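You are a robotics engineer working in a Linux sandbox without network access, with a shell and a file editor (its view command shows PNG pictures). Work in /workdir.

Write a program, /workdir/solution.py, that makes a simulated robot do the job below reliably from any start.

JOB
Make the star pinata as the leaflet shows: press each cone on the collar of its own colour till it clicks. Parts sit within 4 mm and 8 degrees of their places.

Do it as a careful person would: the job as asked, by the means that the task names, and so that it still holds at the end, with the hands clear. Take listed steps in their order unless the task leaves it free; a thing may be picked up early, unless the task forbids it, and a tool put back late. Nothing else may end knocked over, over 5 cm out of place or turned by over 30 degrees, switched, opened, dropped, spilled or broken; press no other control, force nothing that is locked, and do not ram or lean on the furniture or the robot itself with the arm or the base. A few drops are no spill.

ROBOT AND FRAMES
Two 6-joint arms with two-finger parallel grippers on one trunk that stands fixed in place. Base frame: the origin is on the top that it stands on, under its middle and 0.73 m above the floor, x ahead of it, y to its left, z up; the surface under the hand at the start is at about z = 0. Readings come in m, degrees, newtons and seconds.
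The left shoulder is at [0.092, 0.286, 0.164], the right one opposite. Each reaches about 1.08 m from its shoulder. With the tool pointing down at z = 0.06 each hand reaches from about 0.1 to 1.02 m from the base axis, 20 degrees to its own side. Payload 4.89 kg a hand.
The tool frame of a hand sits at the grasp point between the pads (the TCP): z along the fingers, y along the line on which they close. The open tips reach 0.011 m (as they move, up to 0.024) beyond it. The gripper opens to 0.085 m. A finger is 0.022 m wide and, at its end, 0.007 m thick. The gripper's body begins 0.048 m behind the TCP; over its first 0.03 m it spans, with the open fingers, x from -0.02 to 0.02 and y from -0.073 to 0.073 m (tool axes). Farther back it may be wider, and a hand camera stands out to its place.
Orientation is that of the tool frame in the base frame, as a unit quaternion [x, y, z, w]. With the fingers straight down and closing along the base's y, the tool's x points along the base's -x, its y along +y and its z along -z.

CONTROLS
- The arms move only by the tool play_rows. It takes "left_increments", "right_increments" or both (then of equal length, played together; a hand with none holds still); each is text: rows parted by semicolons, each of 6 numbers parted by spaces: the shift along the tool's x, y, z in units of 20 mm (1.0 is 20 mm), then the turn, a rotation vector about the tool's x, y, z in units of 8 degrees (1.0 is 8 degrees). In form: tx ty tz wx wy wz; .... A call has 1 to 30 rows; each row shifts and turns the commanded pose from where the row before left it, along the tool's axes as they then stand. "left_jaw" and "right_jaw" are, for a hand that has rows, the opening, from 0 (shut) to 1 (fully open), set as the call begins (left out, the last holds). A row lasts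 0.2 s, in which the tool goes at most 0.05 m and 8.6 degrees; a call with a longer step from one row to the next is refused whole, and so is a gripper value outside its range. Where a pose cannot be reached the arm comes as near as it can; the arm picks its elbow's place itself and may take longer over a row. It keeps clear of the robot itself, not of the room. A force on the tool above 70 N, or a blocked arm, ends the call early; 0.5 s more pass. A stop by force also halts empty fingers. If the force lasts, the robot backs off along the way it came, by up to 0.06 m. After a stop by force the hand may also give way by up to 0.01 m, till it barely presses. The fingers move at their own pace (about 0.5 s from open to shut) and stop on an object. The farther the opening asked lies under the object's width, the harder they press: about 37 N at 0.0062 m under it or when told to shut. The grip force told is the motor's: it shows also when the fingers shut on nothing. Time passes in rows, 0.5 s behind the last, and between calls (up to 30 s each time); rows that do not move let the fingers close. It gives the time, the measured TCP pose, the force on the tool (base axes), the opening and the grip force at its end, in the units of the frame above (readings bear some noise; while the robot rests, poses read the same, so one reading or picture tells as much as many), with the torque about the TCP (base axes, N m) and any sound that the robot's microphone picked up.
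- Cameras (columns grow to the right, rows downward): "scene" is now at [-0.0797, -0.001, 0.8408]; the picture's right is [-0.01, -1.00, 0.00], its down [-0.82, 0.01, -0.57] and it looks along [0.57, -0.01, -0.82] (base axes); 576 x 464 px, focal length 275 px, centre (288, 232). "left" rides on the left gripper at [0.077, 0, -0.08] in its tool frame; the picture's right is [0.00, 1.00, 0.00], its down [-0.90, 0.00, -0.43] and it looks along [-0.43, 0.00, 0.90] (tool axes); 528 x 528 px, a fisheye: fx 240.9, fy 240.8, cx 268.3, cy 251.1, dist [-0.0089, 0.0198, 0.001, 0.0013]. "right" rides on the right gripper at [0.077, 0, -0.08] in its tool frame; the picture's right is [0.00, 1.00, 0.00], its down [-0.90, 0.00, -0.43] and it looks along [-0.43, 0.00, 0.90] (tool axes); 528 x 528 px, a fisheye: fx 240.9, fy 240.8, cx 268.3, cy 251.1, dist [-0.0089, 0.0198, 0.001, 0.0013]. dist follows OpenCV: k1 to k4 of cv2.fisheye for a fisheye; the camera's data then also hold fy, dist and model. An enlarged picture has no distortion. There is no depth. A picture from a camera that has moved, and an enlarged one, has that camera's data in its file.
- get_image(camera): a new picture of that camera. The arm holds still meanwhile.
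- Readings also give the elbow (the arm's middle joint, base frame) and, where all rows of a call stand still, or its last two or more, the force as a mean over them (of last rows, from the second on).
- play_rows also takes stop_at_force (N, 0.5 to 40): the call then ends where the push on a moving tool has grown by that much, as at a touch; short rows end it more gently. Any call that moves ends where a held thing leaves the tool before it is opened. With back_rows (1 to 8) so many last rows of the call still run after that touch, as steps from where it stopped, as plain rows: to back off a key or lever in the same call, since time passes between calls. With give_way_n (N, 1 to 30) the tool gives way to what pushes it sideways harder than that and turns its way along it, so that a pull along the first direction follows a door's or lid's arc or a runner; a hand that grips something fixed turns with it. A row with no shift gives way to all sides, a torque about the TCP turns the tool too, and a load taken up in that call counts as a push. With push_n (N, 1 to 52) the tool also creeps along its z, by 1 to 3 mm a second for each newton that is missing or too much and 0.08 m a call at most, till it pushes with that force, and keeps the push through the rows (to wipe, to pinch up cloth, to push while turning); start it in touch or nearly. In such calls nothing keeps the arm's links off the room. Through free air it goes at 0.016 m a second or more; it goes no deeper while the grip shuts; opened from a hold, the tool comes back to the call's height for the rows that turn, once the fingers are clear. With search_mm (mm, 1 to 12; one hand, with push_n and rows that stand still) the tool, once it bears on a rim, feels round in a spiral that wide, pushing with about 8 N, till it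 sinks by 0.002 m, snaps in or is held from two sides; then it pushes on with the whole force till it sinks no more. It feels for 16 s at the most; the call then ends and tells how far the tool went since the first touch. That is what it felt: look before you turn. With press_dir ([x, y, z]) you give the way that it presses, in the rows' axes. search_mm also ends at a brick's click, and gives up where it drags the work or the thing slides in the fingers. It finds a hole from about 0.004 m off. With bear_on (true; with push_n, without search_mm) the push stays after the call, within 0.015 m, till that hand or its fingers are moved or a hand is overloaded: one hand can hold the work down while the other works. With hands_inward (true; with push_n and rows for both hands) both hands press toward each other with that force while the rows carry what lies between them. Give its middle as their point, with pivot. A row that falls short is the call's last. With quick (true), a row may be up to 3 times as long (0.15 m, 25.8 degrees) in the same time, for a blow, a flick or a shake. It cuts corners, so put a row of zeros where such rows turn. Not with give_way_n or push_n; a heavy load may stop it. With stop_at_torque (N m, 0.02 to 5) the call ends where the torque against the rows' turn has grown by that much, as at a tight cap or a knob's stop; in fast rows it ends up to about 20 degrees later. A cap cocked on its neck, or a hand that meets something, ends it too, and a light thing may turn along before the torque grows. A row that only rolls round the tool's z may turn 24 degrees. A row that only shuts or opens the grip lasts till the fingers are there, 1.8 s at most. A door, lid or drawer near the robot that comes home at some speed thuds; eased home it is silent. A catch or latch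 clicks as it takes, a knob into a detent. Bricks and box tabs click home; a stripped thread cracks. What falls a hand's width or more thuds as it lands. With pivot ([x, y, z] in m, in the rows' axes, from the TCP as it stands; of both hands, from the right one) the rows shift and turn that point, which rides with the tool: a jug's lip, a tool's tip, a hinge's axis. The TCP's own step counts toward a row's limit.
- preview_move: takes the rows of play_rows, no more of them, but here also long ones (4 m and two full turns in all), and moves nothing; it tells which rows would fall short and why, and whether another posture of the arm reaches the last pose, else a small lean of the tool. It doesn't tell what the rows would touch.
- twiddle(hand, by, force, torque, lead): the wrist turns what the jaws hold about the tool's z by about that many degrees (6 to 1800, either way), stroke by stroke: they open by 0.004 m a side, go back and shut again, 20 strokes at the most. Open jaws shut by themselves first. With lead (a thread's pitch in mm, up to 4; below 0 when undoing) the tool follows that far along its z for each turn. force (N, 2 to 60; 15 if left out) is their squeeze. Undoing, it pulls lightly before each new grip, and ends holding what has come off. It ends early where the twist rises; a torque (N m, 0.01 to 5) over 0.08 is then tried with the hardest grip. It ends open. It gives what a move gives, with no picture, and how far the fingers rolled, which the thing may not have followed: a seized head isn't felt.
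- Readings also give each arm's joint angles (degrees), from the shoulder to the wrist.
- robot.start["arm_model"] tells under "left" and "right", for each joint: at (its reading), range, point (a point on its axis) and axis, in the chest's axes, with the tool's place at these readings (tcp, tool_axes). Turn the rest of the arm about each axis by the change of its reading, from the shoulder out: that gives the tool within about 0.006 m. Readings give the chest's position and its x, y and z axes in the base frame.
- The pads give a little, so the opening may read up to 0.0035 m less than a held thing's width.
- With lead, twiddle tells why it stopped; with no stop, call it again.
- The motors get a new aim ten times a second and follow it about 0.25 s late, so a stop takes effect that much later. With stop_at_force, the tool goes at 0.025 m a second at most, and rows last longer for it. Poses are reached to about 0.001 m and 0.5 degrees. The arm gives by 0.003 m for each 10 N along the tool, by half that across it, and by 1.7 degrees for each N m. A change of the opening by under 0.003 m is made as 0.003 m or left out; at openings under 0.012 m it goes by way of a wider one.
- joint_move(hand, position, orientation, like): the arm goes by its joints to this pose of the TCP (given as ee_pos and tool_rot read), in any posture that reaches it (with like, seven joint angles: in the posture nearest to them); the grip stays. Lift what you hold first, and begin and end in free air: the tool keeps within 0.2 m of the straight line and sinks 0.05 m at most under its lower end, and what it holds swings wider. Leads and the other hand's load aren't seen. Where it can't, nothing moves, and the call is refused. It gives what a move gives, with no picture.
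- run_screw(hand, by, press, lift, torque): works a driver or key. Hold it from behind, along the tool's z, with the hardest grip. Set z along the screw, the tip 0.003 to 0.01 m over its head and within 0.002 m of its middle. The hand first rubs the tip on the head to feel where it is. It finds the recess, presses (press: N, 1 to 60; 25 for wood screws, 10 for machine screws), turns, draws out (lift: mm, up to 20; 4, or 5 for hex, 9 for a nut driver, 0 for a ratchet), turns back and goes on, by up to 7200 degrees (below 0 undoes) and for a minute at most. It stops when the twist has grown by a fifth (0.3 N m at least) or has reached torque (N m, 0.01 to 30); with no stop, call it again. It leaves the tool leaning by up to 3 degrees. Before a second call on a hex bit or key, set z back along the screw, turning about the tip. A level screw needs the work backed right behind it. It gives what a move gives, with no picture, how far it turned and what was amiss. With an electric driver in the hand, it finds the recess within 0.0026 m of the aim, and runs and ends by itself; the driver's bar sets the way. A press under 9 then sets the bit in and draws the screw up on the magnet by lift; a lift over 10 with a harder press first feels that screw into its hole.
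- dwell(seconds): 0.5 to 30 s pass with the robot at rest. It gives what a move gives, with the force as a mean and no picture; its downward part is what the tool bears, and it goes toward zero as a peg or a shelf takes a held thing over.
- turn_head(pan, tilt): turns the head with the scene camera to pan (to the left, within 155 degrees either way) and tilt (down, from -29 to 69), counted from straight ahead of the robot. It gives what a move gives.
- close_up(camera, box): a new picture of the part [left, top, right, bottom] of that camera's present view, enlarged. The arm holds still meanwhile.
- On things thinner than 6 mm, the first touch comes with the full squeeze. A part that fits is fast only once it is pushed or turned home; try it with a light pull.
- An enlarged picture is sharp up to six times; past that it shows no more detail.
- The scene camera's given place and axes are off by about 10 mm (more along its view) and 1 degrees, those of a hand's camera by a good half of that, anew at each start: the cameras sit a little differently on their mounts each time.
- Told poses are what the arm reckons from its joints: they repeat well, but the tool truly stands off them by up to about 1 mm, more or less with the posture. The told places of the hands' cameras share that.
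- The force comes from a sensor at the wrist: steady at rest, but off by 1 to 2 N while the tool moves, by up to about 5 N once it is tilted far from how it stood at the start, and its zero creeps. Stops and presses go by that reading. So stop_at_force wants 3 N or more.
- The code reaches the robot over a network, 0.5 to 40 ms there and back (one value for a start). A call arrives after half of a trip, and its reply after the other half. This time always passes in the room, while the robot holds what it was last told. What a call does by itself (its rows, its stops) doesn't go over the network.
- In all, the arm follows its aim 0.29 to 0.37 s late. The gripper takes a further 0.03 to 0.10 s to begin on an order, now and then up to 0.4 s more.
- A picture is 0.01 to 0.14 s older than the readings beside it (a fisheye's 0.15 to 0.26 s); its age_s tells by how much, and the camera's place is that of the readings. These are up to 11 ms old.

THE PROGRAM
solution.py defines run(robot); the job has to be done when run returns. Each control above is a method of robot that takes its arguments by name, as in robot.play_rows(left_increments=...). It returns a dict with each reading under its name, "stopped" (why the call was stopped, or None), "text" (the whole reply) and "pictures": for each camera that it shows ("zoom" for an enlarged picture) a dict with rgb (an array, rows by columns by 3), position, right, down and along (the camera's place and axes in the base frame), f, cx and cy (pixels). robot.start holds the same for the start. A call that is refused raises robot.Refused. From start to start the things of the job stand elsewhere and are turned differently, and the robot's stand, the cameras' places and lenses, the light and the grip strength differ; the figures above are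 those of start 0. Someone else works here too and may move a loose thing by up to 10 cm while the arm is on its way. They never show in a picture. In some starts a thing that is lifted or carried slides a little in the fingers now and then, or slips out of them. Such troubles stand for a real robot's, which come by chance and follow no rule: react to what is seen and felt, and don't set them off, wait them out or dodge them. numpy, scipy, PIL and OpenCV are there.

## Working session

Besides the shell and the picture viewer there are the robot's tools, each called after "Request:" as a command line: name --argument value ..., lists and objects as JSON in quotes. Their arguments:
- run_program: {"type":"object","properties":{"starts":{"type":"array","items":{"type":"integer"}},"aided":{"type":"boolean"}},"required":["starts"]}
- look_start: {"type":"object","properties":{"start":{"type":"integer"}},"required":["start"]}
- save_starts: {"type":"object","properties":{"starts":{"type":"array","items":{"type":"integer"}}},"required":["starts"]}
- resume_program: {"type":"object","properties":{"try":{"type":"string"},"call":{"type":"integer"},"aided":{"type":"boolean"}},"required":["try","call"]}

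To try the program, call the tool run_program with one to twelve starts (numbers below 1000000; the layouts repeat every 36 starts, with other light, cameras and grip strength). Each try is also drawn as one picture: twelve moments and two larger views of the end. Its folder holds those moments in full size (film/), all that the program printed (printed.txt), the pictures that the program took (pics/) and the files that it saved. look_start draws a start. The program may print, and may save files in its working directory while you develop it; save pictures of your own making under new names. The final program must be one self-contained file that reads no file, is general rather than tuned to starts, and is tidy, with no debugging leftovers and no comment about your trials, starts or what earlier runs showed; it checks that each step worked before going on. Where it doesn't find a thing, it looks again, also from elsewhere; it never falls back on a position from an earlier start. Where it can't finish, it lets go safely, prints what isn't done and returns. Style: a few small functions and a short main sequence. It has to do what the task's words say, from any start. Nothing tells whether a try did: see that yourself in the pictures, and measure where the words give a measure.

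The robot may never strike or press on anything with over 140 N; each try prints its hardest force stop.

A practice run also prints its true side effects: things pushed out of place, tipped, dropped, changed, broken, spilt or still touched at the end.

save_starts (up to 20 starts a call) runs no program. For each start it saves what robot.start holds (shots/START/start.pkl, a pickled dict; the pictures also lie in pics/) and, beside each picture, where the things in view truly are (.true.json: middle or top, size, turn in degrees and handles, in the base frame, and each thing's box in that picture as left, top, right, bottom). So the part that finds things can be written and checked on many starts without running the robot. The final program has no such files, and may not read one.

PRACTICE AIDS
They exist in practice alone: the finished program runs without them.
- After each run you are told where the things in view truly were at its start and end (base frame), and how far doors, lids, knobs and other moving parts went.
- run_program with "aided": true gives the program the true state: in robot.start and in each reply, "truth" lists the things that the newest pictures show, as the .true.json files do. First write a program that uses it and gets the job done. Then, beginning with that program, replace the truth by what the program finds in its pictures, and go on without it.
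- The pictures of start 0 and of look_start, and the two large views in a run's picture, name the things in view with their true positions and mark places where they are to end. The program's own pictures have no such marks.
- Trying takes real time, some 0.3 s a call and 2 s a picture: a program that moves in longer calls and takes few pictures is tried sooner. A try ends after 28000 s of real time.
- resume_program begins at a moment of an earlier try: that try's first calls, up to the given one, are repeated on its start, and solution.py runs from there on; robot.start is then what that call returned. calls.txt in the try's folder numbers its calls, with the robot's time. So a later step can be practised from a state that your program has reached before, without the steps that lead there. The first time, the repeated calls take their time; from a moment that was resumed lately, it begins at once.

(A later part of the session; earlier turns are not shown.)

```bash
cd /workdir && wc -l src/*.py && cat dev/build.sh && cat src/a_shapes.py src/b_vision.py
```

```text
  164 src/a_shapes.py
  164 src/b_vision.py
  150 src/c_cell.py
  128 src/d_seeing.py
  365 src/e_steps.py
  971 total
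#!/bin/bash
cd /workdir; cat src/[a-e]_*.py > solution.py; [ "$1" = clean ] || cat dev/hooks.py >> solution.py; python3 -m py_compile solution.py; wc -l solution.py
"""Makes the star pinata: presses each of seven cones onto the collar of its colour.

For a side cone the ball is turned so that the collar faces the nearer hand; the other hand
holds the ball from the opposite side. The pink cone goes on top last, against the board.
Lengths are in metres, angles in degrees, and poses are 4 x 4 matrices in the base frame.
"""
from itertools import product

import cv2
import numpy as np
from numpy.linalg import inv, norm
from scipy.ndimage import map_coordinates
from scipy.optimize import least_squares
from scipy.spatial import cKDTree
from scipy.spatial.distance import cdist
from scipy.spatial.transform import Rotation

ORDER = ('blue', 'yellow', 'orange', 'red', 'purple', 'green', 'pink')    # as in the leaflet
SIDE = {'left': 1, 'right': -1}
OTHER = {'left': 'right', 'right': 'left'}
UP = np.array([0.0, 0.0, 1.0])


class Trouble(Exception):
    """A step did not work out; it may be tried again."""


# ---------------------------------------------------------------- geometry

def frame(at=(0, 0, 0), yaw=0, pitch=0, roll=0):
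    pose = np.eye(4)
    pose[:3, :3] = Rotation.from_euler('ZYX', [yaw, pitch, roll], degrees=True).as_matrix()
    pose[:3, 3] = at
    return pose


def moved(pose, shift, turn=(0, 0, 0)):
    """The pose shifted, and turned about its own origin by a rotation vector."""
    new = pose.copy()
    new[:3, :3] = Rotation.from_rotvec(turn, degrees=True).as_matrix() @ pose[:3, :3]
    new[:3, 3] += shift
    return new


def placed(pose, points):
    return points @ pose[:3, :3].T + pose[:3, 3]


def unit(vectors):
    return vectors / np.maximum(norm(vectors, axis=-1, keepdims=True), 1e-9)


def wrapped(angle):
    return (angle + 180) % 360 - 180


def heading(pose):
    """The direction of a pose's x axis on the table, also when that axis is steep."""
    return np.degrees(np.arctan2(-pose[0, 1], pose[1, 1]))


def apart(a, b):
    """The distance between two poses and the angle between their x axes."""
    return norm(a[:3, 3] - b[:3, 3]), np.degrees(np.arccos(min(1, a[:3, 0] @ b[:3, 0])))


def levelled(pose):
    """The same origin and x axis, with the y axis level."""
    x, y, z = pose[:3, 0]
    return frame(pose[:3, 3], np.degrees(np.arctan2(y, x)), -np.degrees(np.arcsin(z)))


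def line(a, b, step, long_way=False):
    """Poses from a to b along a straight line, each within a row's reach of the last."""
    swing = wrapped(heading(b) - heading(a))
    swing -= long_way * np.copysign(360, swing)
    swung = moved(a, 0, swing * UP)
    tilt = Rotation.from_matrix(b[:3, :3] @ swung[:3, :3].T).as_rotvec(degrees=True)
    shift = b[:3, 3] - a[:3, 3]
    count = int(max(norm(shift) / step, (abs(swing) + norm(tilt)) / 7.5)) + 1
    return [moved(moved(swung, t * shift, t * tilt), 0, (t - 1) * swing * UP)
            for t in np.arange(1, count + 1) / count]


# ---------------------------------------------------------------- the things

def profile(*corners):
    """(x, radius) points of a turned shape, from corners in mm from a cone's mouth."""
    corners = (np.array(corners) - [55, 0]) / 1000
    pieces = [np.linspace(a, b, int(norm(b - a) / 0.004) + 1, endpoint=False)
              for a, b in zip(corners, corners[1:])]
    return np.vstack(pieces + [corners[-1]])


def rings(shape, count=24):
    """The surface of a turned shape: one ring of points around the x axis for each row."""
    angle = np.arange(count) * 2 * np.pi / count
    x, radius = shape[:, :1], shape[:, 1:]
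    return np.stack([x + 0 * angle, radius * np.cos(angle), radius * np.sin(angle)], -1)


def grid(*axes):
    return np.array(list(product(*axes)), float)


# A cone's origin is where it is gripped, 55 mm from its mouth; its x axis points to the tip.
FOIL = profile((13.5, 23.6), (110, 5.3))
CONE = profile((0, 27.5), (13.5, 25.5), (111, 5), (131, 8))
COLLAR = profile((2, 23.0), (25, 18.7), (28, 15.5), (28, 13))
FLANK = np.linspace(COLLAR[0], COLLAR[5], 12)    # what a cone before a collar leaves in view
BALL_RADIUS, BALL_HEIGHT, STAR_RADIUS = 0.0735, 0.068, 0.21
BEARING = dict(red=0, yellow=60, blue=120, orange=180, green=240, purple=300)
SEAT = {colour: frame(yaw=angle) @ frame((0.134, 0, 0)) for colour, angle in BEARING.items()}
SEAT['pink'] = frame((0, 0, 0.1185), pitch=-90)
BOARD_TOP = 0.009
# The leaflet's origin is the middle of its foot. On its face, z runs up from the lower edge.
FACE = frame((0.0965, 0, 0), pitch=-30)
FACE_WIDTH, FACE_HEIGHT = 0.42, 0.303


def parts_of(name, seated):
    """The coloured parts of the ball or a cone, as (colour, pose on the thing, shape)."""
    if name != 'ball':
        return [(name, np.eye(4), FOIL)]
    return [(c, seat, FOIL if c in seated else COLLAR) for c, seat in SEAT.items()]


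def surface_of(name, seated):
    """Points that cover a thing's surface, in its own frame."""
    if name == 'leaflet':
        return placed(FACE, grid([0], np.linspace(-0.5, 0.5, 43) * FACE_WIDTH,
                                 np.linspace(0, FACE_HEIGHT, 31)))
    if name != 'ball':
        return rings(CONE, 16)[::2].reshape(-1, 3)
    body = BALL_RADIUS * unit(grid(*[np.linspace(-1, 1, 10)] * 3))
    return np.vstack([body] + [placed(seat, rings(CONE if c in seated else COLLAR).reshape(-1, 3))
                               for c, seat in SEAT.items()])


def marks_of(name, seated):
    """How a thing looks, roughly: (colour, points on or beside it, weight of a match)."""
    if name == 'board':
        edge = np.vstack([grid([-1, 1], np.linspace(-0.9, 0.9, 9), [0]),
                          grid(np.linspace(-0.9, 0.9, 9), [-1, 1], [0])])
        return [('wood', edge * [0.17, 0.36, 0], 1), ('wood', edge * [0.19, 0.38, 0], -1)]
    if name == 'leaflet':
        top = grid([0], np.linspace(-0.2, 0.2, 15), [FACE_HEIGHT])
        ends = grid([0], [-0.202, 0.202], np.linspace(0.02, 0.3, 8))
        foot = grid([0], np.linspace(-0.2, 0.2, 15), [0])
        on = placed(FACE, np.vstack([top * 0.98, ends, foot + 0.02 * UP]))
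        off = placed(FACE, np.vstack([ends * [1, 1.08, 1], foot + [0.008, 0, 0]]))
        return [('card', on, 1), ('table', off, 0.5), ('table', on, -1), ('card', off, -0.5)]
    marks = []
    for colour, pose, shape in parts_of(name, seated):
        rows = shape[3::4] if shape is FOIL else shape[1:6:2]
        on = [(x, k * r, 0) for x, r in rows for k in (-0.6, 0, 0.6)]
        off = [(x, k * (r + 0.012), 0) for x, r in rows for k in (-1, 1)]
        marks += [(colour, placed(pose, np.array(on)), 1 / len(rows)),
                  (colour, placed(pose, np.array(off)), -0.7 / len(rows))]
    if name != 'ball':
        marks.append(('card', rings(profile((7, 26.5)))[0, 4:9], 0.25))
    return marks


# ---------------------------------------------------------------- pictures

# Hue from, to; saturation from, to.
COLOURS = dict(red=(-6, 13, 0.58, 2), orange=(13, 30, 0.68, 2), yellow=(32, 60, 0.74, 2),
               green=(90, 146, 0.4, 2), blue=(208, 245, 0.43, 2), purple=(252, 316, 0.35, 2),
               pink=(319, 355, 0.45, 2), wood=(24, 52, 0.35, 0.72), table=(130, 230, 0.04, 0.45),
               card=(-40, 100, -1, 0.38))


def sampled(image, pixels):
    return map_coordinates(image, [pixels[..., 1], pixels[..., 0]], order=1)


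class Picture:
    """A picture, and the pose of its camera (x right, y down, z along the view)."""

    def __init__(self, data, mount):
        told = np.eye(4)
        told[:3] = np.array([data[k] for k in ('right', 'down', 'along', 'position')]).T
        self.data, self.pose, self.masks = data, told @ mount, {}
        smooth = cv2.GaussianBlur(data['rgb'].astype(np.float32) / 255, (0, 0), 0.8)
        self.hsv = cv2.cvtColor(smooth, cv2.COLOR_RGB2HSV)
        self.channels = cv2.split(np.sqrt(smooth))

    def pixels(self, points):
        local = placed(inv(self.pose), points)
        across, depth = local[..., :2], local[..., 2:]
        if self.data.get('model') == 'fisheye':
            angle = np.arctan2(norm(across, axis=-1, keepdims=True), depth)
            flat = unit(across) * angle * np.polyval([*self.data['dist'][::-1], 1], angle ** 2)
        else:
            flat = across / np.maximum(depth, 1e-3)
        return flat * self.data['f'] + [self.data['cx'], self.data['cy']]

    def shows(self, pixels):
        return ((pixels > 5) & (pixels < np.array(self.hsv.shape[1::-1]) - 6)).all(-1)

    def shades(self, pixels):
        return np.stack([sampled(channel, pixels) for channel in self.channels], -1)

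    def match(self, colour, pixels):
        """How well the picture has this colour at these pixels, from 0 to 1."""
        if colour not in self.masks:
            low, high, pale, strong = COLOURS[colour]
            hue, saturation, value = cv2.split(self.hsv)
            inside = np.min([((high - low) / 2 - abs(wrapped(hue - (low + high) / 2))) / 4,
                             (saturation - pale) / 0.08, (strong - saturation) / 0.08,
                             (value - 0.06) / 0.04], axis=0)
            self.masks[colour] = np.clip(inside + 0.5, 0, 1)
        return sampled(self.masks[colour], pixels)

    def blank(self, points):
        """Paints over what these points span, so that it matches no colour."""
        hull = cv2.convexHull(self.pixels(points).clip(-2000, 2000).astype(np.int32))
        cv2.fillConvexPoly(self.hsv, hull, (0, 0, 0))
        self.masks = {}


def scores(picture, marks, places):
    """How well the marks match at each place (x, y, z, yaw); 1 is a full match."""
    cos, sin = np.cos(np.radians(places[:, 3:])), np.sin(np.radians(places[:, 3:]))
    total = 0
    for colour, points, weight in marks:
        x, y, z = points.T
        turned = np.stack([cos * x - sin * y, sin * x + cos * y, 0 * cos + z], -1)
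        total += weight * picture.match(colour, picture.pixels(turned + places[:, None, :3])).sum(1)
    return total / sum(weight * len(points) for _, points, weight in marks if weight > 0)


def search(picture, marks, guess, spans):
    """The best level pose, and its score, within spans (x, y, yaw) of a guess."""
    best, steps = np.r_[guess[:3, 3], heading(guess)], np.array([0.012, 0.012, min(12, spans[2] / 4)])
    for _ in range(2):
        x, y, yaw = [np.arange(-span, span + step / 2, step) for span, step in zip(spans, steps)]
        places = best + grid(x, y, [0], yaw)
        found = scores(picture, marks, places)
        best, spans, steps = places[found.argmax()], steps * 1.25, steps / 4
    return frame(best[:3], best[3]), found.max()


def outline(shape, eye):
    """Points where a turned shape's colour ends as seen from eye, and the way outward at each."""
    surface = rings(shape, 48)
    points, along = surface[:-1], np.diff(surface, axis=0)
    around = np.cross([1, 0, 0], points)
    normal = np.cross(around, along)
    facing = (unit(normal) * unit(eye - points)).sum(-1)
    front = facing > 0
    flank = (front != np.roll(front, 1, 1)) & (abs(facing) <= abs(np.roll(facing, 1, 1)))
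    flank |= (front != np.roll(front, -1, 1)) & (abs(facing) < abs(np.roll(facing, -1, 1)))
    rim, frill = np.zeros_like(front), np.zeros_like(front)
    rim[1:] = (front[1:] != front[:-1]) & ~flank[1:]
    frill[0] = (facing[0] > 0.3) & (shape is FOIL)
    tangent = np.where(flank[..., None], along, around)
    outward = unit(np.cross(tangent, eye - points))
    outward *= np.sign((outward * np.where(frill[..., None], -along, normal)).sum(-1))[..., None]
    return points[flank | rim | frill], outward[flank | rim | frill]


def edge_offsets(picture, colour, pixels, normals, reach):
    """How far along each normal the colour ends in a sharp edge (nan for none), in pixels."""
    def across(offsets):
        return pixels[:, None] + offsets[:, None] * unit(normals)[:, None]

    scale = np.median(norm(normals, axis=1))
    width = max(2, int(reach * scale))
    offsets = np.arange(-width, width + 1)
    # Near its outline, foil mirrors other colours; so its own is sought over a band.
    band = np.linspace(1.5, 2 + 0.005 * scale, 5)
    inside = np.max([picture.match(colour, across(offsets - k)) for k in band], axis=0)
    outside = np.max([picture.match(colour, across(offsets + k + 1)) for k in band], axis=0)
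    before, step, after = [norm(picture.shades(across(offsets + k + 1)) - picture.shades(across(offsets + k - 1)),
                                axis=2) for k in (-1, 0, 1)]
    merit = np.sqrt(step) * (step >= np.maximum(before, after)) * inside * (1 - 0.75 * outside)
    best = np.arange(len(merit)), (merit * (1 - 0.3 * abs(offsets) / width)).argmax(1)
    between = (after - before) / (4 * step - 2 * before - 2 * after + 1e-9)
    return np.where(merit[best] > 0.1, (offsets + between)[best], np.nan)


def find_edges(picture, parts, pose, reach):
    """Looks for the parts' outlines within reach of where the pose puts them.

    Returns, for each outline point in view: the point, the pixel where its edge was found,
    the edge's normal (in metres for a pixel) and whether there was an edge at all.
    """
    eye, found = placed(inv(pose), picture.pose[:3, 3]), []
    for colour, seat, shape in parts:
        points, outward = outline(shape, placed(inv(seat), eye))
        points, beside = placed(seat, points), placed(seat, points + 0.001 * outward)
        pixels = picture.pixels(placed(pose, points))
        normals = (picture.pixels(placed(pose, beside)) - pixels) / 0.001
        ray = unit(eye - points)
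        behind = ((points * ray).sum(1) < 0) & (norm(np.cross(points, ray), axis=1) < BALL_RADIUS)
        seen = picture.shows(pixels) & ~(behind & (len(parts) > 1))
        if seen.any():
            points, pixels, normals = points[seen], pixels[seen], normals[seen]
            offsets = edge_offsets(picture, colour, pixels, normals, reach)
            found.append((points, pixels + np.nan_to_num(offsets)[:, None] * unit(normals),
                          normals / (normals ** 2).sum(1, keepdims=True), ~np.isnan(offsets)))
    if not found:
        raise Trouble('it is out of view')
    return [np.concatenate(column) for column in zip(*found)]


def fit(picture, parts, guess, spread):
    """The pose that lays the parts' outlines on the picture's, and the share that agrees.

    spread tells how far the guess may be off: along its own x, y, z, then about them.
    """
    def pose_at(change):
        return guess @ moved(np.eye(4), *np.split(change * spread, 2))

    def gaps(change):
        return ((picture.pixels(placed(pose_at(change), points)) - pixels) * normals).sum(1)

    change = np.zeros(6)
    for reach in (0.014, 0.01, 0.007, 0.005, 0.003, 0.002, 0.0015):
        points, pixels, normals, real = find_edges(picture, parts, pose_at(change), reach)
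        blur = np.maximum(reach / 3, norm(normals, axis=1))
        weight = real * np.sqrt(60 / max(60, real.sum()))
        change = least_squares(lambda c: np.r_[weight * np.arctan(gaps(c) / blur), c], change, max_nfev=10).x
    return pose_at(change), (real & (abs(gaps(change)) < 1.2 * blur)).sum() / max(len(real), 20)
```

```bash
cd /workdir && cat src/c_cell.py src/d_seeing.py
```

```text
# ---------------------------------------------------------------- the robot

DOWN = frame(pitch=180)    # fingers down, camera on the side of -x
MAST = grid([-0.03, 0.03], [-0.03, 0.03], np.arange(0, 0.9, 0.02))
# Spheres (x, y, z, radius) in the tool's frame: camera, the box opposite, palm, knuckles.
GRIPPER = np.array([(0.075, 0, -0.09, 0.026), (-0.035, 0, -0.096, 0.022), (0, 0, -0.075, 0.026),
                    (0, 0.042, -0.06, 0.022), (0, -0.042, -0.06, 0.022)])
# Spheres that fill a cone: a wreath in its mouth, and a row along its axis.
HELD = np.vstack([np.c_[rings(profile((8, 19)), 8)[0], np.full(8, 0.009)],
                  [(x, 0, 0, radius + 0.001) for x, radius in CONE[6::3]]])


def arm_spheres(hand, tool):
    """Spheres that cover an arm, and a measure of its room to the limits of its joints."""
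    side, axis = SIDE[hand], tool[:3, 2]
    base = np.array([0.06, 0.42 * side, 0.164])
    wrist = tool[:3, 3] - 0.242 * axis
    x, y, _ = wrist - base
    pan = np.arctan2(y, x) + side * np.arcsin(min(1, 0.134 / np.hypot(x, y)))
    out = np.array([np.cos(pan), np.sin(pan), 0])
    inward = side * np.cross(out, UP)
    link = unit(side * np.cross(inward, axis))
    knee = wrist - 0.1 * link
    ahead, above = (knee - base) @ out, (knee - base) @ UP
    span = np.hypot(ahead, above)
    rise = np.arctan2(above, ahead) + np.arccos(min(1, (0.027 + span ** 2) / (0.85 * span)))
    shoulder = base + 0.138 * inward
    elbow = shoulder + 0.425 * (np.cos(rise) * out + np.sin(rise) * UP)
    links = [(shoulder, elbow), (elbow + 0.03 * inward, elbow - 0.131 * inward),
             (elbow - 0.131 * inward, knee - 0.127 * inward), (knee - 0.16 * inward, knee),
             (knee - 0.035 * link, wrist), (wrist - 0.03 * axis, tool[:3, 3] - 0.125 * axis)]
    centres = np.vstack([np.linspace(a, b, int(norm(b - a) / 0.03) + 2) for a, b in links])
    roll = np.degrees(np.arccos(np.clip(-tool[:3, 0] @ link, -1, 1)))
    room = min(span - 0.19, 0.79 - span, np.hypot(x, y) - 0.16, norm(elbow[:2]) - 0.195,
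               (168 - roll) * 0.005, (0.9 - abs(axis @ inward)) * 0.2)
    return np.c_[centres, np.full(len(centres), 0.048)], room


class Cell:
    """The robot, with what it knows about the things before it."""

    def __init__(self, robot):
        self.robot, self.reading, self.heard = robot, dict(robot.start), ''
        self.things, self.seated, self.held = {}, [], {}
        self.mounts = {camera: np.eye(4) for camera in robot.start['pictures']}
        self.first_tool = {hand: self.tool(hand) for hand in SIDE}

    def tool(self, hand):
        pose = frame(self.reading[hand + '_ee_pos'])
        pose[:3, :3] = Rotation.from_quat(self.reading[hand + '_tool_rot']).as_matrix()
        return pose

    def force(self, hand):
        return np.array(self.reading[hand + '_force'])

    def opening(self, hand):
        return self.reading[hand + '_gripper_width']

    def surface(self, name):
        return placed(self.things[name], surface_of(name, self.seated))

    def photo(self, camera, points=None):
        """A new picture: the whole view, or the part with these points, enlarged."""
        if points is None:
            return Picture(self.robot.get_image(camera=camera)['pictures'][camera], self.mounts[camera])
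        first = Picture(self.robot.start['pictures'][camera], self.mounts[camera])
        if camera in SIDE:
            points = placed(self.first_tool[camera] @ inv(self.tool(camera)), points)
        pixels = first.pixels(points).clip(20, np.array(first.hsv.shape[1::-1]) - 20)
        box = np.r_[pixels.min(0) - 12, pixels.max(0) + 12].astype(int).tolist()
        return Picture(self.robot.close_up(camera=camera, box=box)['pictures']['zoom'], self.mounts[camera])

    def play(self, hand, path=(), opening=None, **options):
        """Leads a hand through these poses and lets it settle. Tells why it stopped, if it did."""
        poses = [self.tool(hand), *path]
        steps = [inv(a) @ b for a, b in zip(poses, poses[1:])] + [np.eye(4)] * 2
        rows = [np.r_[s[:3, 3] / 0.02, Rotation.from_matrix(s[:3, :3]).as_rotvec(degrees=True) / 8]
                for s in steps]
        if opening is not None:
            options[hand + '_jaw'] = float(np.clip(opening / 0.085, 0, 1))
        for part in np.array_split(rows, (len(rows) + 29) // 30):
            options[hand + '_increments'] = '; '.join(' '.join(f'{v:.4f}' for v in row) for row in part)
            reply = self.robot.play_rows(**options)
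            self.reading.update(reply)
            self.heard += str(reply.get('heard') or '')
            if reply['stopped']:
                break
        return reply['stopped']

    def follow(self, hand, path, opening=None):
        stopped = self.play(hand, path, opening)
        distance, angle = apart(self.tool(hand), path[-1])
        if stopped or distance > 0.008 or angle > 4:
            raise Trouble(f'the {hand} hand did not get there ({stopped or "out of reach"})')

    def move(self, hand, goal, step=0.02):
        self.follow(hand, line(self.tool(hand), goal, step))

    def shift(self, hand, by, step=0.02):
        return self.play(hand, line(self.tool(hand), moved(self.tool(hand), by), step))

    def feel(self, hand, goal):
        """Goes to the goal gently, ending at a touch. Tells how far short it stayed."""
        self.play(hand, line(self.tool(hand), goal, 0.005), stop_at_force=6)
        return apart(self.tool(hand), goal)[0]

    def clearance(self, hand, opening=None, without=()):
        """A function that tells how far the arm stays from everything over some tool poses."""
        carried = [name for name, _ in self.held.values()]
        names = set(self.things) - {'board', *without, *carried}
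        tree = cKDTree(np.vstack([MAST] + [self.surface(name) for name in names]))
        other, _ = arm_spheres(OTHER[hand], self.tool(OTHER[hand]))
        other = np.vstack([other, np.c_[placed(self.tool(OTHER[hand]), GRIPPER[:, :3]), GRIPPER[:, 3]]])
        half = (opening or self.opening(hand)) / 2 + 0.006
        local = np.vstack([GRIPPER, grid([0], [-half, half], [0.01, -0.01, -0.03], [0.011])])
        if hand in self.held:
            local = np.vstack([local, np.c_[placed(self.held[hand][1], HELD[:, :3]), HELD[:, 3]]])

        def at(tool):
            arm, room = arm_spheres(hand, tool)
            spheres = np.vstack([arm, np.c_[placed(tool, local[:, :3]), local[:, 3]]])
            centres, radii = spheres[:, :3], spheres[:, 3]
            gaps = np.minimum(tree.query(centres)[0], (cdist(centres, other[:, :3]) - other[:, 3]).min(1))
            over_board = (centres[:, 2] - radii - BOARD_TOP)[:len(arm) + len(GRIPPER)]
            return min(room, (gaps - radii).min(), over_board.min())
        return lambda *tools: min(map(at, tools))

    def travel(self, hand, goal, opening=None):
        """Goes up, across and down to the goal, as low as is safe."""
        start, clear, best = self.tool(hand), self.clearance(hand, opening), (np.inf,)
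        step = 0.02 if hand in self.held else 0.035
        for rise, long_way in product((0, 0.025, 0.05, 0.08, 0.12, 0.17), (False, True)):
            detour = 0.001 * rise + 0.0001 * long_way
            if detour < best[0]:
                top = max(start[2, 3], goal[2, 3]) + rise
                up, over = [moved(pose, (top - pose[2, 3]) * UP) for pose in (start, goal)]
                path = line(start, up, step) + line(up, over, step, long_way) + line(over, goal, step)
                gaps = np.array([clear(pose) for pose in path])
                risk = (np.maximum(0.02 - gaps, 0) ** 2).sum()
                best = min(best, (detour + risk, gaps.min(), path), key=lambda route: route[0])
        if best[1] < min(0, clear(start)) - 0.008:
            raise Trouble(f'the {hand} hand has no clear way')
        self.follow(hand, best[2], opening)


def choose(options, clearance, enough=0.015):
    """The first option with enough clearance, or else the one with the most."""
    return max(options, key=lambda option: min(clearance(option), enough))


# ---------------------------------------------------------------- finding things

# Where each kind of thing may be: the middle, and the spans in x, y and yaw.
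RANGE = dict(board=(frame((0.52, 0, BOARD_TOP)), (0.12, 0.2, 6)),
             leaflet=(frame((0.2, 0, 0)), (0.1, 0.24, 24)),
             ball=(frame((0.53, 0, BALL_HEIGHT)), (0.22, 0.34, 180)),
             cone=(frame((0.5, 0, 0.033)), (0.3, 0.66, 180)))
# How far a guess may be off, as fit takes it.
STANDING = (0.01, 0.01, 0.002, 0.5, 0.5, 8)
LYING = (0.01, 0.01, 0.006, 0, 5, 10)
AFAR = (0.01, 0.01, 0.0005, 0, 0.5, 10)
GRIPPED = (0.008, 0.003, 0.006, 0, 10, 3)
ON_COLLAR = (0.008, 0.002, 0.0002, 0, 0.3, 6)
NUDGED = (0.004, 0.004, 0.001, 0.3, 0.3, 2)
UNKNOWN = (0.01, 0.01, 0.01, 3, 3, 8)
COLLAR_ENDS = np.array([placed(seat, np.array([-0.027, 0, 0])) for seat in SEAT.values()])
MOUTH_VIEW = grid([-0.1, 0.035], [-0.04, 0.04], [0])


def spot(cell, picture, name, near=None, spread=None):
    """The pose of a thing in a picture, or None. With near, only that close to where it was."""
    guess, spans = RANGE.get(name, RANGE['cone'])
    if near and name not in ('board', 'leaflet'):
        guess, spans = cell.things[name], (near, near, 180)
    pose, score = search(picture, marks_of(name, cell.seated), guess, spans)
    if score < 0.4 or name in ('board', 'leaflet'):
        return pose if score > 0.5 else None
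    guesses = [pose] if name == 'ball' else [pose @ frame(yaw=yaw, pitch=2) for yaw in (0, 180)]
    spread = spread or (STANDING if name == 'ball' else AFAR)
    pose, share = max((fit(picture, parts_of(name, cell.seated), guess, spread) for guess in guesses),
                      key=lambda pair: pair[1])
    return pose if share > 0.5 else None


def hide_ball(cell, picture):
    """Blanks the ball and its collars, so that they are not taken for cones."""
    picture.blank(placed(cell.things['ball'], 0.078 * unit(grid(*[(-1, -0.4, 0.4, 1)] * 3))))
    for seat in SEAT.values():
        picture.blank(placed(cell.things['ball'] @ seat, rings(profile((-8, 29), (30, 19))).reshape(-1, 3)))


def spot_all(cell, picture, names):
    """Notes where this picture shows the things. Returns the names that it does not show."""
    missing = []
    for name in names:
        if name in ORDER and 'ball' in cell.things:
            hide_ball(cell, picture)
        pose = spot(cell, picture, name, 0.024) if name in cell.things else None
        pose = spot(cell, picture, name) if pose is None else pose
        if pose is None:
            missing.append(name)
        else:
            cell.things[name] = pose
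    return missing


def survey(cell):
    """Finds the ball and the loose cones from above, and from the hands if need be."""
    names = ['board', 'ball'] + [colour for colour in ORDER if colour not in cell.seated]
    table = placed(cell.things['board'], grid([-0.24, 0.24], [-0.55, 0.55], [0]))
    names = spot_all(cell, cell.photo('scene', table), names)
    for camera in ('left', 'right', 'scene'):
        if names:
            names = spot_all(cell, cell.photo(camera), names)
    return names


def look_at(cell, hand, name):
    """Measures a thing from close by. Tells whether it is still where it was thought to be."""
    before = cell.things[name]
    extent = placed(before, grid([-0.08, 0.095], [-0.06, 0.06], [0]))
    picture = cell.photo(hand, cell.surface(name) if name == 'ball' else extent)
    if name != 'ball':
        hide_ball(cell, picture)
    pose = spot(cell, picture, name, 0.036, STANDING if name == 'ball' else LYING)
    if pose is not None:
        cell.things[name] = pose
    elif spot_all(cell, cell.photo(hand), [name]):
        raise Trouble(f'the {name} one is not in sight')
    distance, angle = apart(before, cell.things[name])
    return pose is not None and distance < 0.015 and angle < 12


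def view_of_ball(cell, hand, turn):
    """A clear pose that shows the hand's camera the ball, with the wrist turned this far."""
    ball = cell.things['ball'][:3, 3]
    bearing = np.degrees(np.arctan2(ball[1] - 0.42 * SIDE[hand], ball[0]))
    views = [frame(ball, bearing + swing, -tilt) @ frame(yaw=turn) @ DOWN @ frame((-0.02, 0, -distance))
             for tilt, swing, distance in product((0, 15, 30, 45), (0, -30, 30), (0.17, 0.21))]
    return choose(views, cell.clearance(hand), 0.04)


def sight_ball(cell, camera):
    """The camera's told pose, and the collars' places in the camera's frame."""
    picture = cell.photo(camera, cell.things['ball'][:3, 3] + 0.14 * unit(grid(*[(-1, 0, 1)] * 3)))
    pose = spot(cell, picture, 'ball', 0.06, UNKNOWN)
    if pose is None:
        raise Trouble('the ball is not in sight')
    return camera, picture.pose, placed(inv(picture.pose) @ pose, COLLAR_ENDS)


def calibrate(cell):
    """Works out how each camera really sits, from several views of the ball."""
    cameras, sightings = list(cell.mounts), [sight_ball(cell, 'scene')]
    for hand in SIDE:
        rest(cell, OTHER[hand])
        for turn in (-80, 0, 80):
            cell.travel(hand, view_of_ball(cell, hand, turn * SIDE[hand]), 0.085)
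            sightings.append(sight_ball(cell, hand))

    def unpack(values):
        errors = values[3:].reshape(3, 2, 3) * [[0.008], [1]]
        ball = moved(cell.things['ball'], [*values[:2] / 100, BALL_HEIGHT - cell.things['ball'][2, 3]],
                     values[2] * UP)
        return frame(ball[:3, 3], heading(ball)), {c: moved(np.eye(4), *e) for c, e in zip(cameras, errors)}

    def gaps(values):
        ball, errors = unpack(values)
        return np.ravel([placed(told @ errors[camera], seen) - placed(ball, COLLAR_ENDS)
                         for camera, told, seen in sightings])

    values = least_squares(lambda v: np.r_[gaps(v) / 0.002, v[3:]], np.zeros(21)).x
    if gaps(values).std() > 0.002:
        raise Trouble('the views of the ball disagree')
    cell.things['ball'], errors = unpack(values)
    cell.mounts = {camera: cell.mounts[camera] @ errors[camera] for camera in cameras}
```

```bash
cd /workdir && cat src/e_steps.py
```

```text
# ---------------------------------------------------------------- handling things

# The grip for pressing: the fingers lean toward the tip, so the camera sees mouth and collar.
GRIP = frame(pitch=30) @ DOWN
OPEN = 0.066
GAP = 0.042    # how far from its seat a cone is lined up


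def raised(pose, by=0.07):
    return moved(pose, by * UP)


def workplace(cell):
    """Where the ball is worked on: between the cradles, in line with a gap between them."""
    return cell.things['board'][:3, 3] + [0.075, 0, BALL_HEIGHT - BOARD_TOP]


def nearer_hand(cell, name):
    return 'left' if cell.things[name][1, 3] > workplace(cell)[1] else 'right'


def rest(cell, hand):
    """Takes a hand out of the way, above its own side."""
    side = SIDE[hand]
    poses = [frame((x, y * side, 0.26), 90 * side, lean) @ DOWN
             for lean, y, x in product((30, 0), (0.38, 0.33, 0.43), (0.54, 0.46, 0.6))]
    goal = choose(poses, cell.clearance(hand), 0.025)
    if apart(cell.tool(hand), goal)[0] > 0.01:
        cell.travel(hand, goal)


def grasp(cell, hand, grip, width, leeway=0.004):
    """Lowers the open hand to a grip and closes it, no harder than needed, on a thing this wide."""
    cell.move(hand, moved(grip, -0.04 * grip[:3, 2] if grip[2, 3] > 0.2 else 0.04 * UP))
    short = cell.feel(hand, grip)
    if short > leeway:
        raise Trouble(f'the {hand} hand met something')
    if short > 0.002:
        cell.shift(hand, 0.005 * UP)
    for squeeze in (0.007, 0.011, 0.015):
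        cell.play(hand, [cell.tool(hand)] * 2, max(0, width - squeeze))
        if cell.reading[hand + '_gripper_force'] > 15:
            break
    if not width / 2 < cell.opening(hand) < width + 0.012 or cell.reading[hand + '_gripper_force'] < 10:
        raise Trouble(f'the {hand} hand has no grip')


def let_go(cell, hand, way=UP):
    """Opens the hand and draws it clear."""
    cell.play(hand, [cell.tool(hand)] * 2, max(OPEN, cell.opening(hand)))
    cell.held.pop(hand, None)
    cell.shift(hand, 0.07 * way)


def relax(cell, hand, idle):
    """Gives way until the hand no longer presses."""
    for _ in range(8):
        load = cell.force(hand) - idle
        if norm(load) < 3:
            return
        cell.shift(hand, load * 0.0003)


def carry_leaflet(cell, goal):
    """Takes the leaflet stand by its top edge and slides it to the goal."""
    def clearance(option):
        hand, grip = option
        at, to = cell.things['leaflet'] @ grip, goal @ grip
        return min(around[hand](at, at @ back), free[hand](*line(at, to, 0.04), to @ back))

    back = frame((0, 0, -0.06))
    grips = [FACE @ frame((-0.003, along, FACE_HEIGHT - 0.012), roll=lean) @ frame(yaw=yaw) @ DOWN
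             for along, lean, yaw in product((0, -0.05, 0.05, -0.1, 0.1, -0.15, 0.15),
                                             (0, -20, 20, -40, 40), (90, -90))]
    around = {hand: cell.clearance(hand, 0.085) for hand in SIDE}
    free = {hand: cell.clearance(hand, 0.085, ['leaflet']) for hand in SIDE}
    hand, grip = choose([(hand, grip) for grip in grips for hand in SIDE], clearance)
    cell.travel(hand, cell.things['leaflet'] @ grip @ back, 0.085)
    grasp(cell, hand, cell.things['leaflet'] @ grip, 0.005)
    cell.move(hand, raised(cell.tool(hand), 0.003))
    cell.move(hand, raised(goal @ grip, 0.003), 0.008)
    cell.move(hand, goal @ grip)
    cell.things['leaflet'] = goal
    let_go(cell, hand, -cell.tool(hand)[:3, 2])
    rest(cell, hand)


def place_leaflet(cell, goal):
    """Gets the leaflet stand to the goal, unless it stands there."""
    if spot_all(cell, cell.photo('scene'), ['leaflet']):
        raise Trouble('the leaflet is not in sight')
    distance, angle = apart(cell.things['leaflet'], goal)
    if distance > 0.012 or angle > 5:
        carry_leaflet(cell, goal)
        spot_all(cell, cell.photo('scene'), ['leaflet'])
        if apart(cell.things['leaflet'], goal)[0] > 0.015:
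            raise Trouble('the leaflet did not follow')


def leaflet_in_way(cell):
    """Whether an arm would brush the leaflet stand at the far cradles or at the ball."""
    places = [(hand, workplace(cell) + [x, y * side, z]) for hand, side in SIDE.items()
              for x, y, z in ((0.045, 0.28, -0.03), (0, 0.1, 0), (0, 0.2, 0))]
    arms = np.vstack([arm_spheres(hand, frame(at, 90 * SIDE[hand]) @ GRIP)[0] for hand, at in places])
    return (cdist(arms[:, :3], cell.surface('leaflet')).min(1) - arms[:, 3]).min() < 0.015


def best_grip(cell, hand, colour, grips):
    """The first of these grips on a loose cone that is clear, and its clearance."""
    cone, clear = levelled(cell.things[colour]), cell.clearance(hand, OPEN, [colour])

    def clearance(grip):
        return clear(*[raised(cone @ grip, by) for by in (0, 0.035, 0.07)])
    grip = choose(grips, clearance, 0.008)
    return grip, clearance(grip)


def measure_held(cell, hand, picture):
    """Notes how the cone lies in the fingers."""
    colour, in_hand = cell.held[hand]
    pose, share = fit(picture, parts_of(colour, ()), cell.tool(hand) @ in_hand, GRIPPED)
    if share < 0.3:
        raise Trouble(f'the {colour} cone is not in the hand as it should be')
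    cell.held[hand] = colour, inv(cell.tool(hand)) @ pose


def pick_up(cell, hand, colour, grips):
    """Takes a loose cone with the best of these grips and lifts it clear."""
    for _ in range(4):
        grip, _ = best_grip(cell, hand, colour, grips)
        cell.travel(hand, raised(levelled(cell.things[colour]) @ grip), OPEN)
        if look_at(cell, hand, colour):
            break
    else:
        raise Trouble(f'the {colour} cone does not keep still')
    cone = levelled(cell.things[colour])
    # A lying cone is gripped level with the middle of its mouth, so the fingertips stay free.
    grasp(cell, hand, raised(cone @ grip, max(0, -0.055 * cone[2, 0])), 0.0365 - 0.38 * grip[0, 3], leeway=0.01)
    tool = cell.tool(hand)
    cell.held[hand] = colour, inv(tool) @ cone
    # A cone that reaches into another's mouth is drawn out along its axis first.
    clear, axis = cell.clearance(hand), unit(cone[:3, 0] * [1, 1, 0])
    ways = [moved(tool, slide * axis + 0.003 * UP) for slide in (0, -0.02, 0.02, -0.04, 0.04)]
    way = choose(ways, lambda way: clear(*line(way, raised(way, 0.05), 0.01)), 0.003)
    cell.follow(hand, line(tool, way, 0.01) + line(way, raised(way, 0.05), 0.01))
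    measure_held(cell, hand, cell.photo(hand, placed(cell.tool(hand) @ cell.held[hand][1], MOUTH_VIEW)))


def put_aside(cell, hand):
    """Lays the held cone on the table beside the board, where it is easy to take again."""
    colour, in_hand = cell.held[hand]
    board, clear = cell.things['board'][:3, 3] * [1, 1, 0], cell.clearance(hand, OPEN)
    places = [frame(board + [x, y * SIDE[hand], 0.02], yaw, 10)
              for y, x, yaw in product((0.435, 0.5), (0.07, 0.02, -0.04, -0.09), (0, -25, 25))]
    place = choose(places, lambda place: clear(place @ inv(in_hand), place @ GRIP))
    cell.travel(hand, raised(place @ inv(in_hand), 0.03))
    cell.feel(hand, raised(place @ inv(in_hand), -0.004))
    cell.things[colour] = cell.tool(hand) @ in_hand
    let_go(cell, hand)


def move_aside(cell, colour):
    """Takes a cone by any grip that is clear, and lays it beside the board."""
    grips = [frame((along, 0, 0), pitch=lean) @ frame(yaw=yaw) @ DOWN for along, lean, yaw
             in product((0, -0.012, 0.012), (30, 10, -10, -30, 45, -45), (0, 180))]
    near = nearer_hand(cell, colour)
    hand = choose([near, OTHER[near]], lambda hand: best_grip(cell, hand, colour, grips)[1], 0.002)
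    pick_up(cell, hand, colour, grips)
    put_aside(cell, hand)
    rest(cell, hand)


def turn_ball(cell, hand, goal):
    """Takes the ball by its top collar and sets it to the goal."""
    def ends(yaw):
        grip = frame((0, 0, 0.087), yaw) @ DOWN
        ball = frame(cell.things['ball'][:3, 3], heading(cell.things['ball']))
        return ball @ grip, goal @ grip

    for _ in range(3):
        clear = cell.clearance(hand, OPEN, ['ball'])
        yaw = choose(range(0, 360, 20), lambda yaw: clear(*line(*ends(yaw), 0.04)), 0.05)
        cell.travel(hand, raised(ends(yaw)[0], 0.09), OPEN)
        if look_at(cell, hand, 'ball'):
            break
    else:
        raise Trouble('the ball does not keep still')
    start, end = ends(yaw)
    grasp(cell, hand, start, 0.043)
    lift = 0.005 if apart(start, end)[0] > 0.015 else 0
    up = raised(start, lift + end[2, 3] - start[2, 3])
    there = moved(up, (end - up)[:3, 3] * [1, 1, 0])
    cell.follow(hand, line(start, up, 0.005) + line(up, there, 0.012)
                + line(there, raised(end, lift), 0.012) + [end])
    cell.things['ball'] = goal
    let_go(cell, hand)


def hold_ball(cell, hand, colour):
    """Turns the collar of this colour toward the other hand and grips the ball opposite it."""
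    goal = frame(workplace(cell), -90 * SIDE[hand] - BEARING[colour])
    opposite = next(c for c in BEARING if BEARING[c] == (BEARING[colour] + 180) % 360)
    inward, width = (0.019, 0.044) if opposite in cell.seated else (0.036, 0.044)
    grip = SEAT[opposite] @ frame((-inward, 0, 0)) @ GRIP

    def in_place():
        distance, angle = apart(cell.things['ball'], goal)
        return distance < 0.01 and angle < 4

    for _ in range(3):
        if not in_place():
            turn_ball(cell, hand, goal)
        cell.travel(hand, raised(cell.things['ball'] @ grip, 0.1), OPEN)
        if look_at(cell, hand, 'ball') and in_place():
            return grasp(cell, hand, cell.things['ball'] @ grip, width)
    raise Trouble('the ball does not stay in place')


def line_up(cell, hand, roll):
    """Brings the held cone before its collar, until a picture shows both on one axis."""
    colour = cell.held[hand][0]
    before = SEAT[colour] @ frame((GAP, 0, 0), roll=roll)
    cell.travel(hand, cell.things['ball'] @ before @ inv(cell.held[hand][1]))
    for _ in range(3):
        picture = cell.photo(hand, placed(cell.things['ball'] @ before, MOUTH_VIEW))
        measure_held(cell, hand, picture)
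        parts = [(colour, SEAT[colour], FLANK)]
        if colour == 'pink':    # its collar does not stand out against the ball; the side cones do
            picture, parts = cell.photo(hand), parts_of('ball', cell.seated)[:-1]
        ball, share = fit(picture, parts, cell.things['ball'], NUDGED)
        if share < 0.3:
            raise Trouble(f'the {colour} collar is not before the cone')
        cell.things['ball'] = ball
        goal = ball @ before @ inv(cell.held[hand][1])
        distance, angle = apart(cell.tool(hand), goal)
        cell.move(hand, goal, 0.005)
        if distance < 0.004 and angle < 4:
            return


def push_home(cell, hand):
    """Pushes the lined-up cone onto its collar. Tells whether it clicked."""
    outward = (cell.things['ball'] @ SEAT[cell.held[hand][0]])[:3, 0]
    start, idle, cell.heard = cell.tool(hand), cell.force(hand), ''
    on_collar = cell.feel(hand, moved(start, -GAP * outward)) < 0.02
    for _ in range(20 * on_collar):
        load = cell.force(hand) - idle
        if 'snap' in cell.heard or load @ outward > 55:
            break
        sideways = load - (load @ outward) * outward
        cell.shift(hand, 0.0001 * sideways - 0.0025 * outward)
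    relax(cell, hand, idle)
    if 'snap' not in cell.heard:
        cell.move(hand, start, 0.005)
    return 'snap' in cell.heard


def sits_right(cell, camera, colour):
    """Whether a picture shows the cone home on its collar, as far as that view can tell."""
    around = cell.things['ball'][:3, 3] + 0.11 * unit(grid(*[(-1, 0, 1)] * 3))
    picture = cell.photo(camera, np.vstack([around, placed(cell.things['ball'] @ SEAT[colour], CONE[-1, 0] * np.eye(3)[0])]))
    cell.things['ball'], _ = fit(picture, parts_of('ball', cell.seated), cell.things['ball'], STANDING)
    seat = cell.things['ball'] @ SEAT[colour]
    _, y, z = placed(inv(seat), picture.pose[:3, 3])
    seat = seat @ frame(roll=np.degrees(np.arctan2(-y, z)))
    cone, share = fit(picture, parts_of(colour, ()), seat, ON_COLLAR)
    distance, angle = apart(cone, seat)
    return share > 0.4 and distance < 0.004 and angle < 8


def check_seat(cell, hand, colour):
    """Notes a cone as seated if the hand's camera, or else the head's, shows it so."""
    cell.seated.append(colour)
    del cell.things[colour]
    if not sits_right(cell, hand, colour):
        rest(cell, hand)
        if not sits_right(cell, 'scene', colour):
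            cell.seated.remove(colour)
            raise Trouble(f'the {colour} cone does not sit right')


def clear_the_way(cell, colour):
    """Moves aside the cones that the turning star would sweep, or that hinder a grip."""
    for name in reversed([name for name in ORDER if name in cell.things]):
        points = cell.surface(name) - workplace(cell)
        swept = norm(points[:, :2], axis=1).min() < STAR_RADIUS
        on_board = name == 'pink' and abs(points[:, 1]).mean() < 0.4
        hindered = name == colour and best_grip(cell, nearer_hand(cell, name), name, [GRIP])[1] < -0.003
        if swept or on_board or hindered:
            move_aside(cell, name)


def fit_cone(cell, colour):
    """Presses one cone onto its collar."""
    if colour in survey(cell):
        raise Trouble(f'the {colour} cone is nowhere to be seen')
    clear_the_way(cell, colour)
    hand, roll = nearer_hand(cell, colour), 0
    if colour != 'pink':
        hold_ball(cell, OTHER[hand], colour)
    pick_up(cell, hand, colour, [GRIP])
    if colour == 'pink':
        seat, clear = cell.things['ball'] @ SEAT[colour] @ frame((GAP, 0, 0)), cell.clearance(hand, None, ['ball'])
        roll = choose(range(0, 360, 15), lambda r: clear(*[seat @ frame(roll=r) @ GRIP @ frame((0, 0, -d)) for d in (0, 0.07)]), 0.1)
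    for _ in range(3):
        line_up(cell, hand, roll)
        if push_home(cell, hand):
            break
    else:
        raise Trouble(f'the {colour} cone does not click')
    let_go(cell, hand, UP if colour != 'pink' else -cell.tool(hand)[:3, 2])
    check_seat(cell, hand, colour)
    if colour != 'pink':
        let_go(cell, OTHER[hand])
    for hand in SIDE:
        rest(cell, hand)


def get_ready(cell):
    """Finds everything and calibrates the cameras."""
    if spot_all(cell, cell.photo('scene'), ['board', 'leaflet']) or 'ball' in survey(cell):
        raise Trouble('the board, the leaflet or the ball is not in sight')
    calibrate(cell)
    rest(cell, 'right')
    spot_all(cell, cell.photo('scene'), ['board', 'leaflet'])


def recover(cell):
    """Frees both hands after a step went wrong, and takes them out of the way."""
    for hand in SIDE:
        if hand in cell.held and cell.reading[hand + '_gripper_force'] > 10:
            put_aside(cell, hand)
        elif cell.tool(hand)[2, 3] < 0.2 or cell.opening(hand) < 0.06:
            let_go(cell, hand)
    for hand in SIDE:
        rest(cell, hand)


def attempt(cell, step, *arguments):
    """Tries a step several times. Tells whether it worked."""
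    for again in range(4):
        try:
            if again:
                recover(cell)
            step(cell, *arguments)
            return True
        except (Trouble, cell.robot.Refused) as trouble:
            print('Trouble:', trouble)
    return False


def run(robot):
    cell = Cell(robot)
    if attempt(cell, get_ready):
        home = cell.things['leaflet']
        if leaflet_in_way(cell):
            attempt(cell, place_leaflet, frame((0.19, 0, 0)))
        for colour in ORDER:
            if not attempt(cell, fit_cone, colour):
                attempt(cell, recover)
                break
        if not attempt(cell, place_leaflet, home):
            print('Not done: the leaflet is not back in its place.')
    missing = [colour for colour in ORDER if colour not in cell.seated]
    print('Not done: ' + ', '.join(missing) if missing else 'The star is complete.')
```

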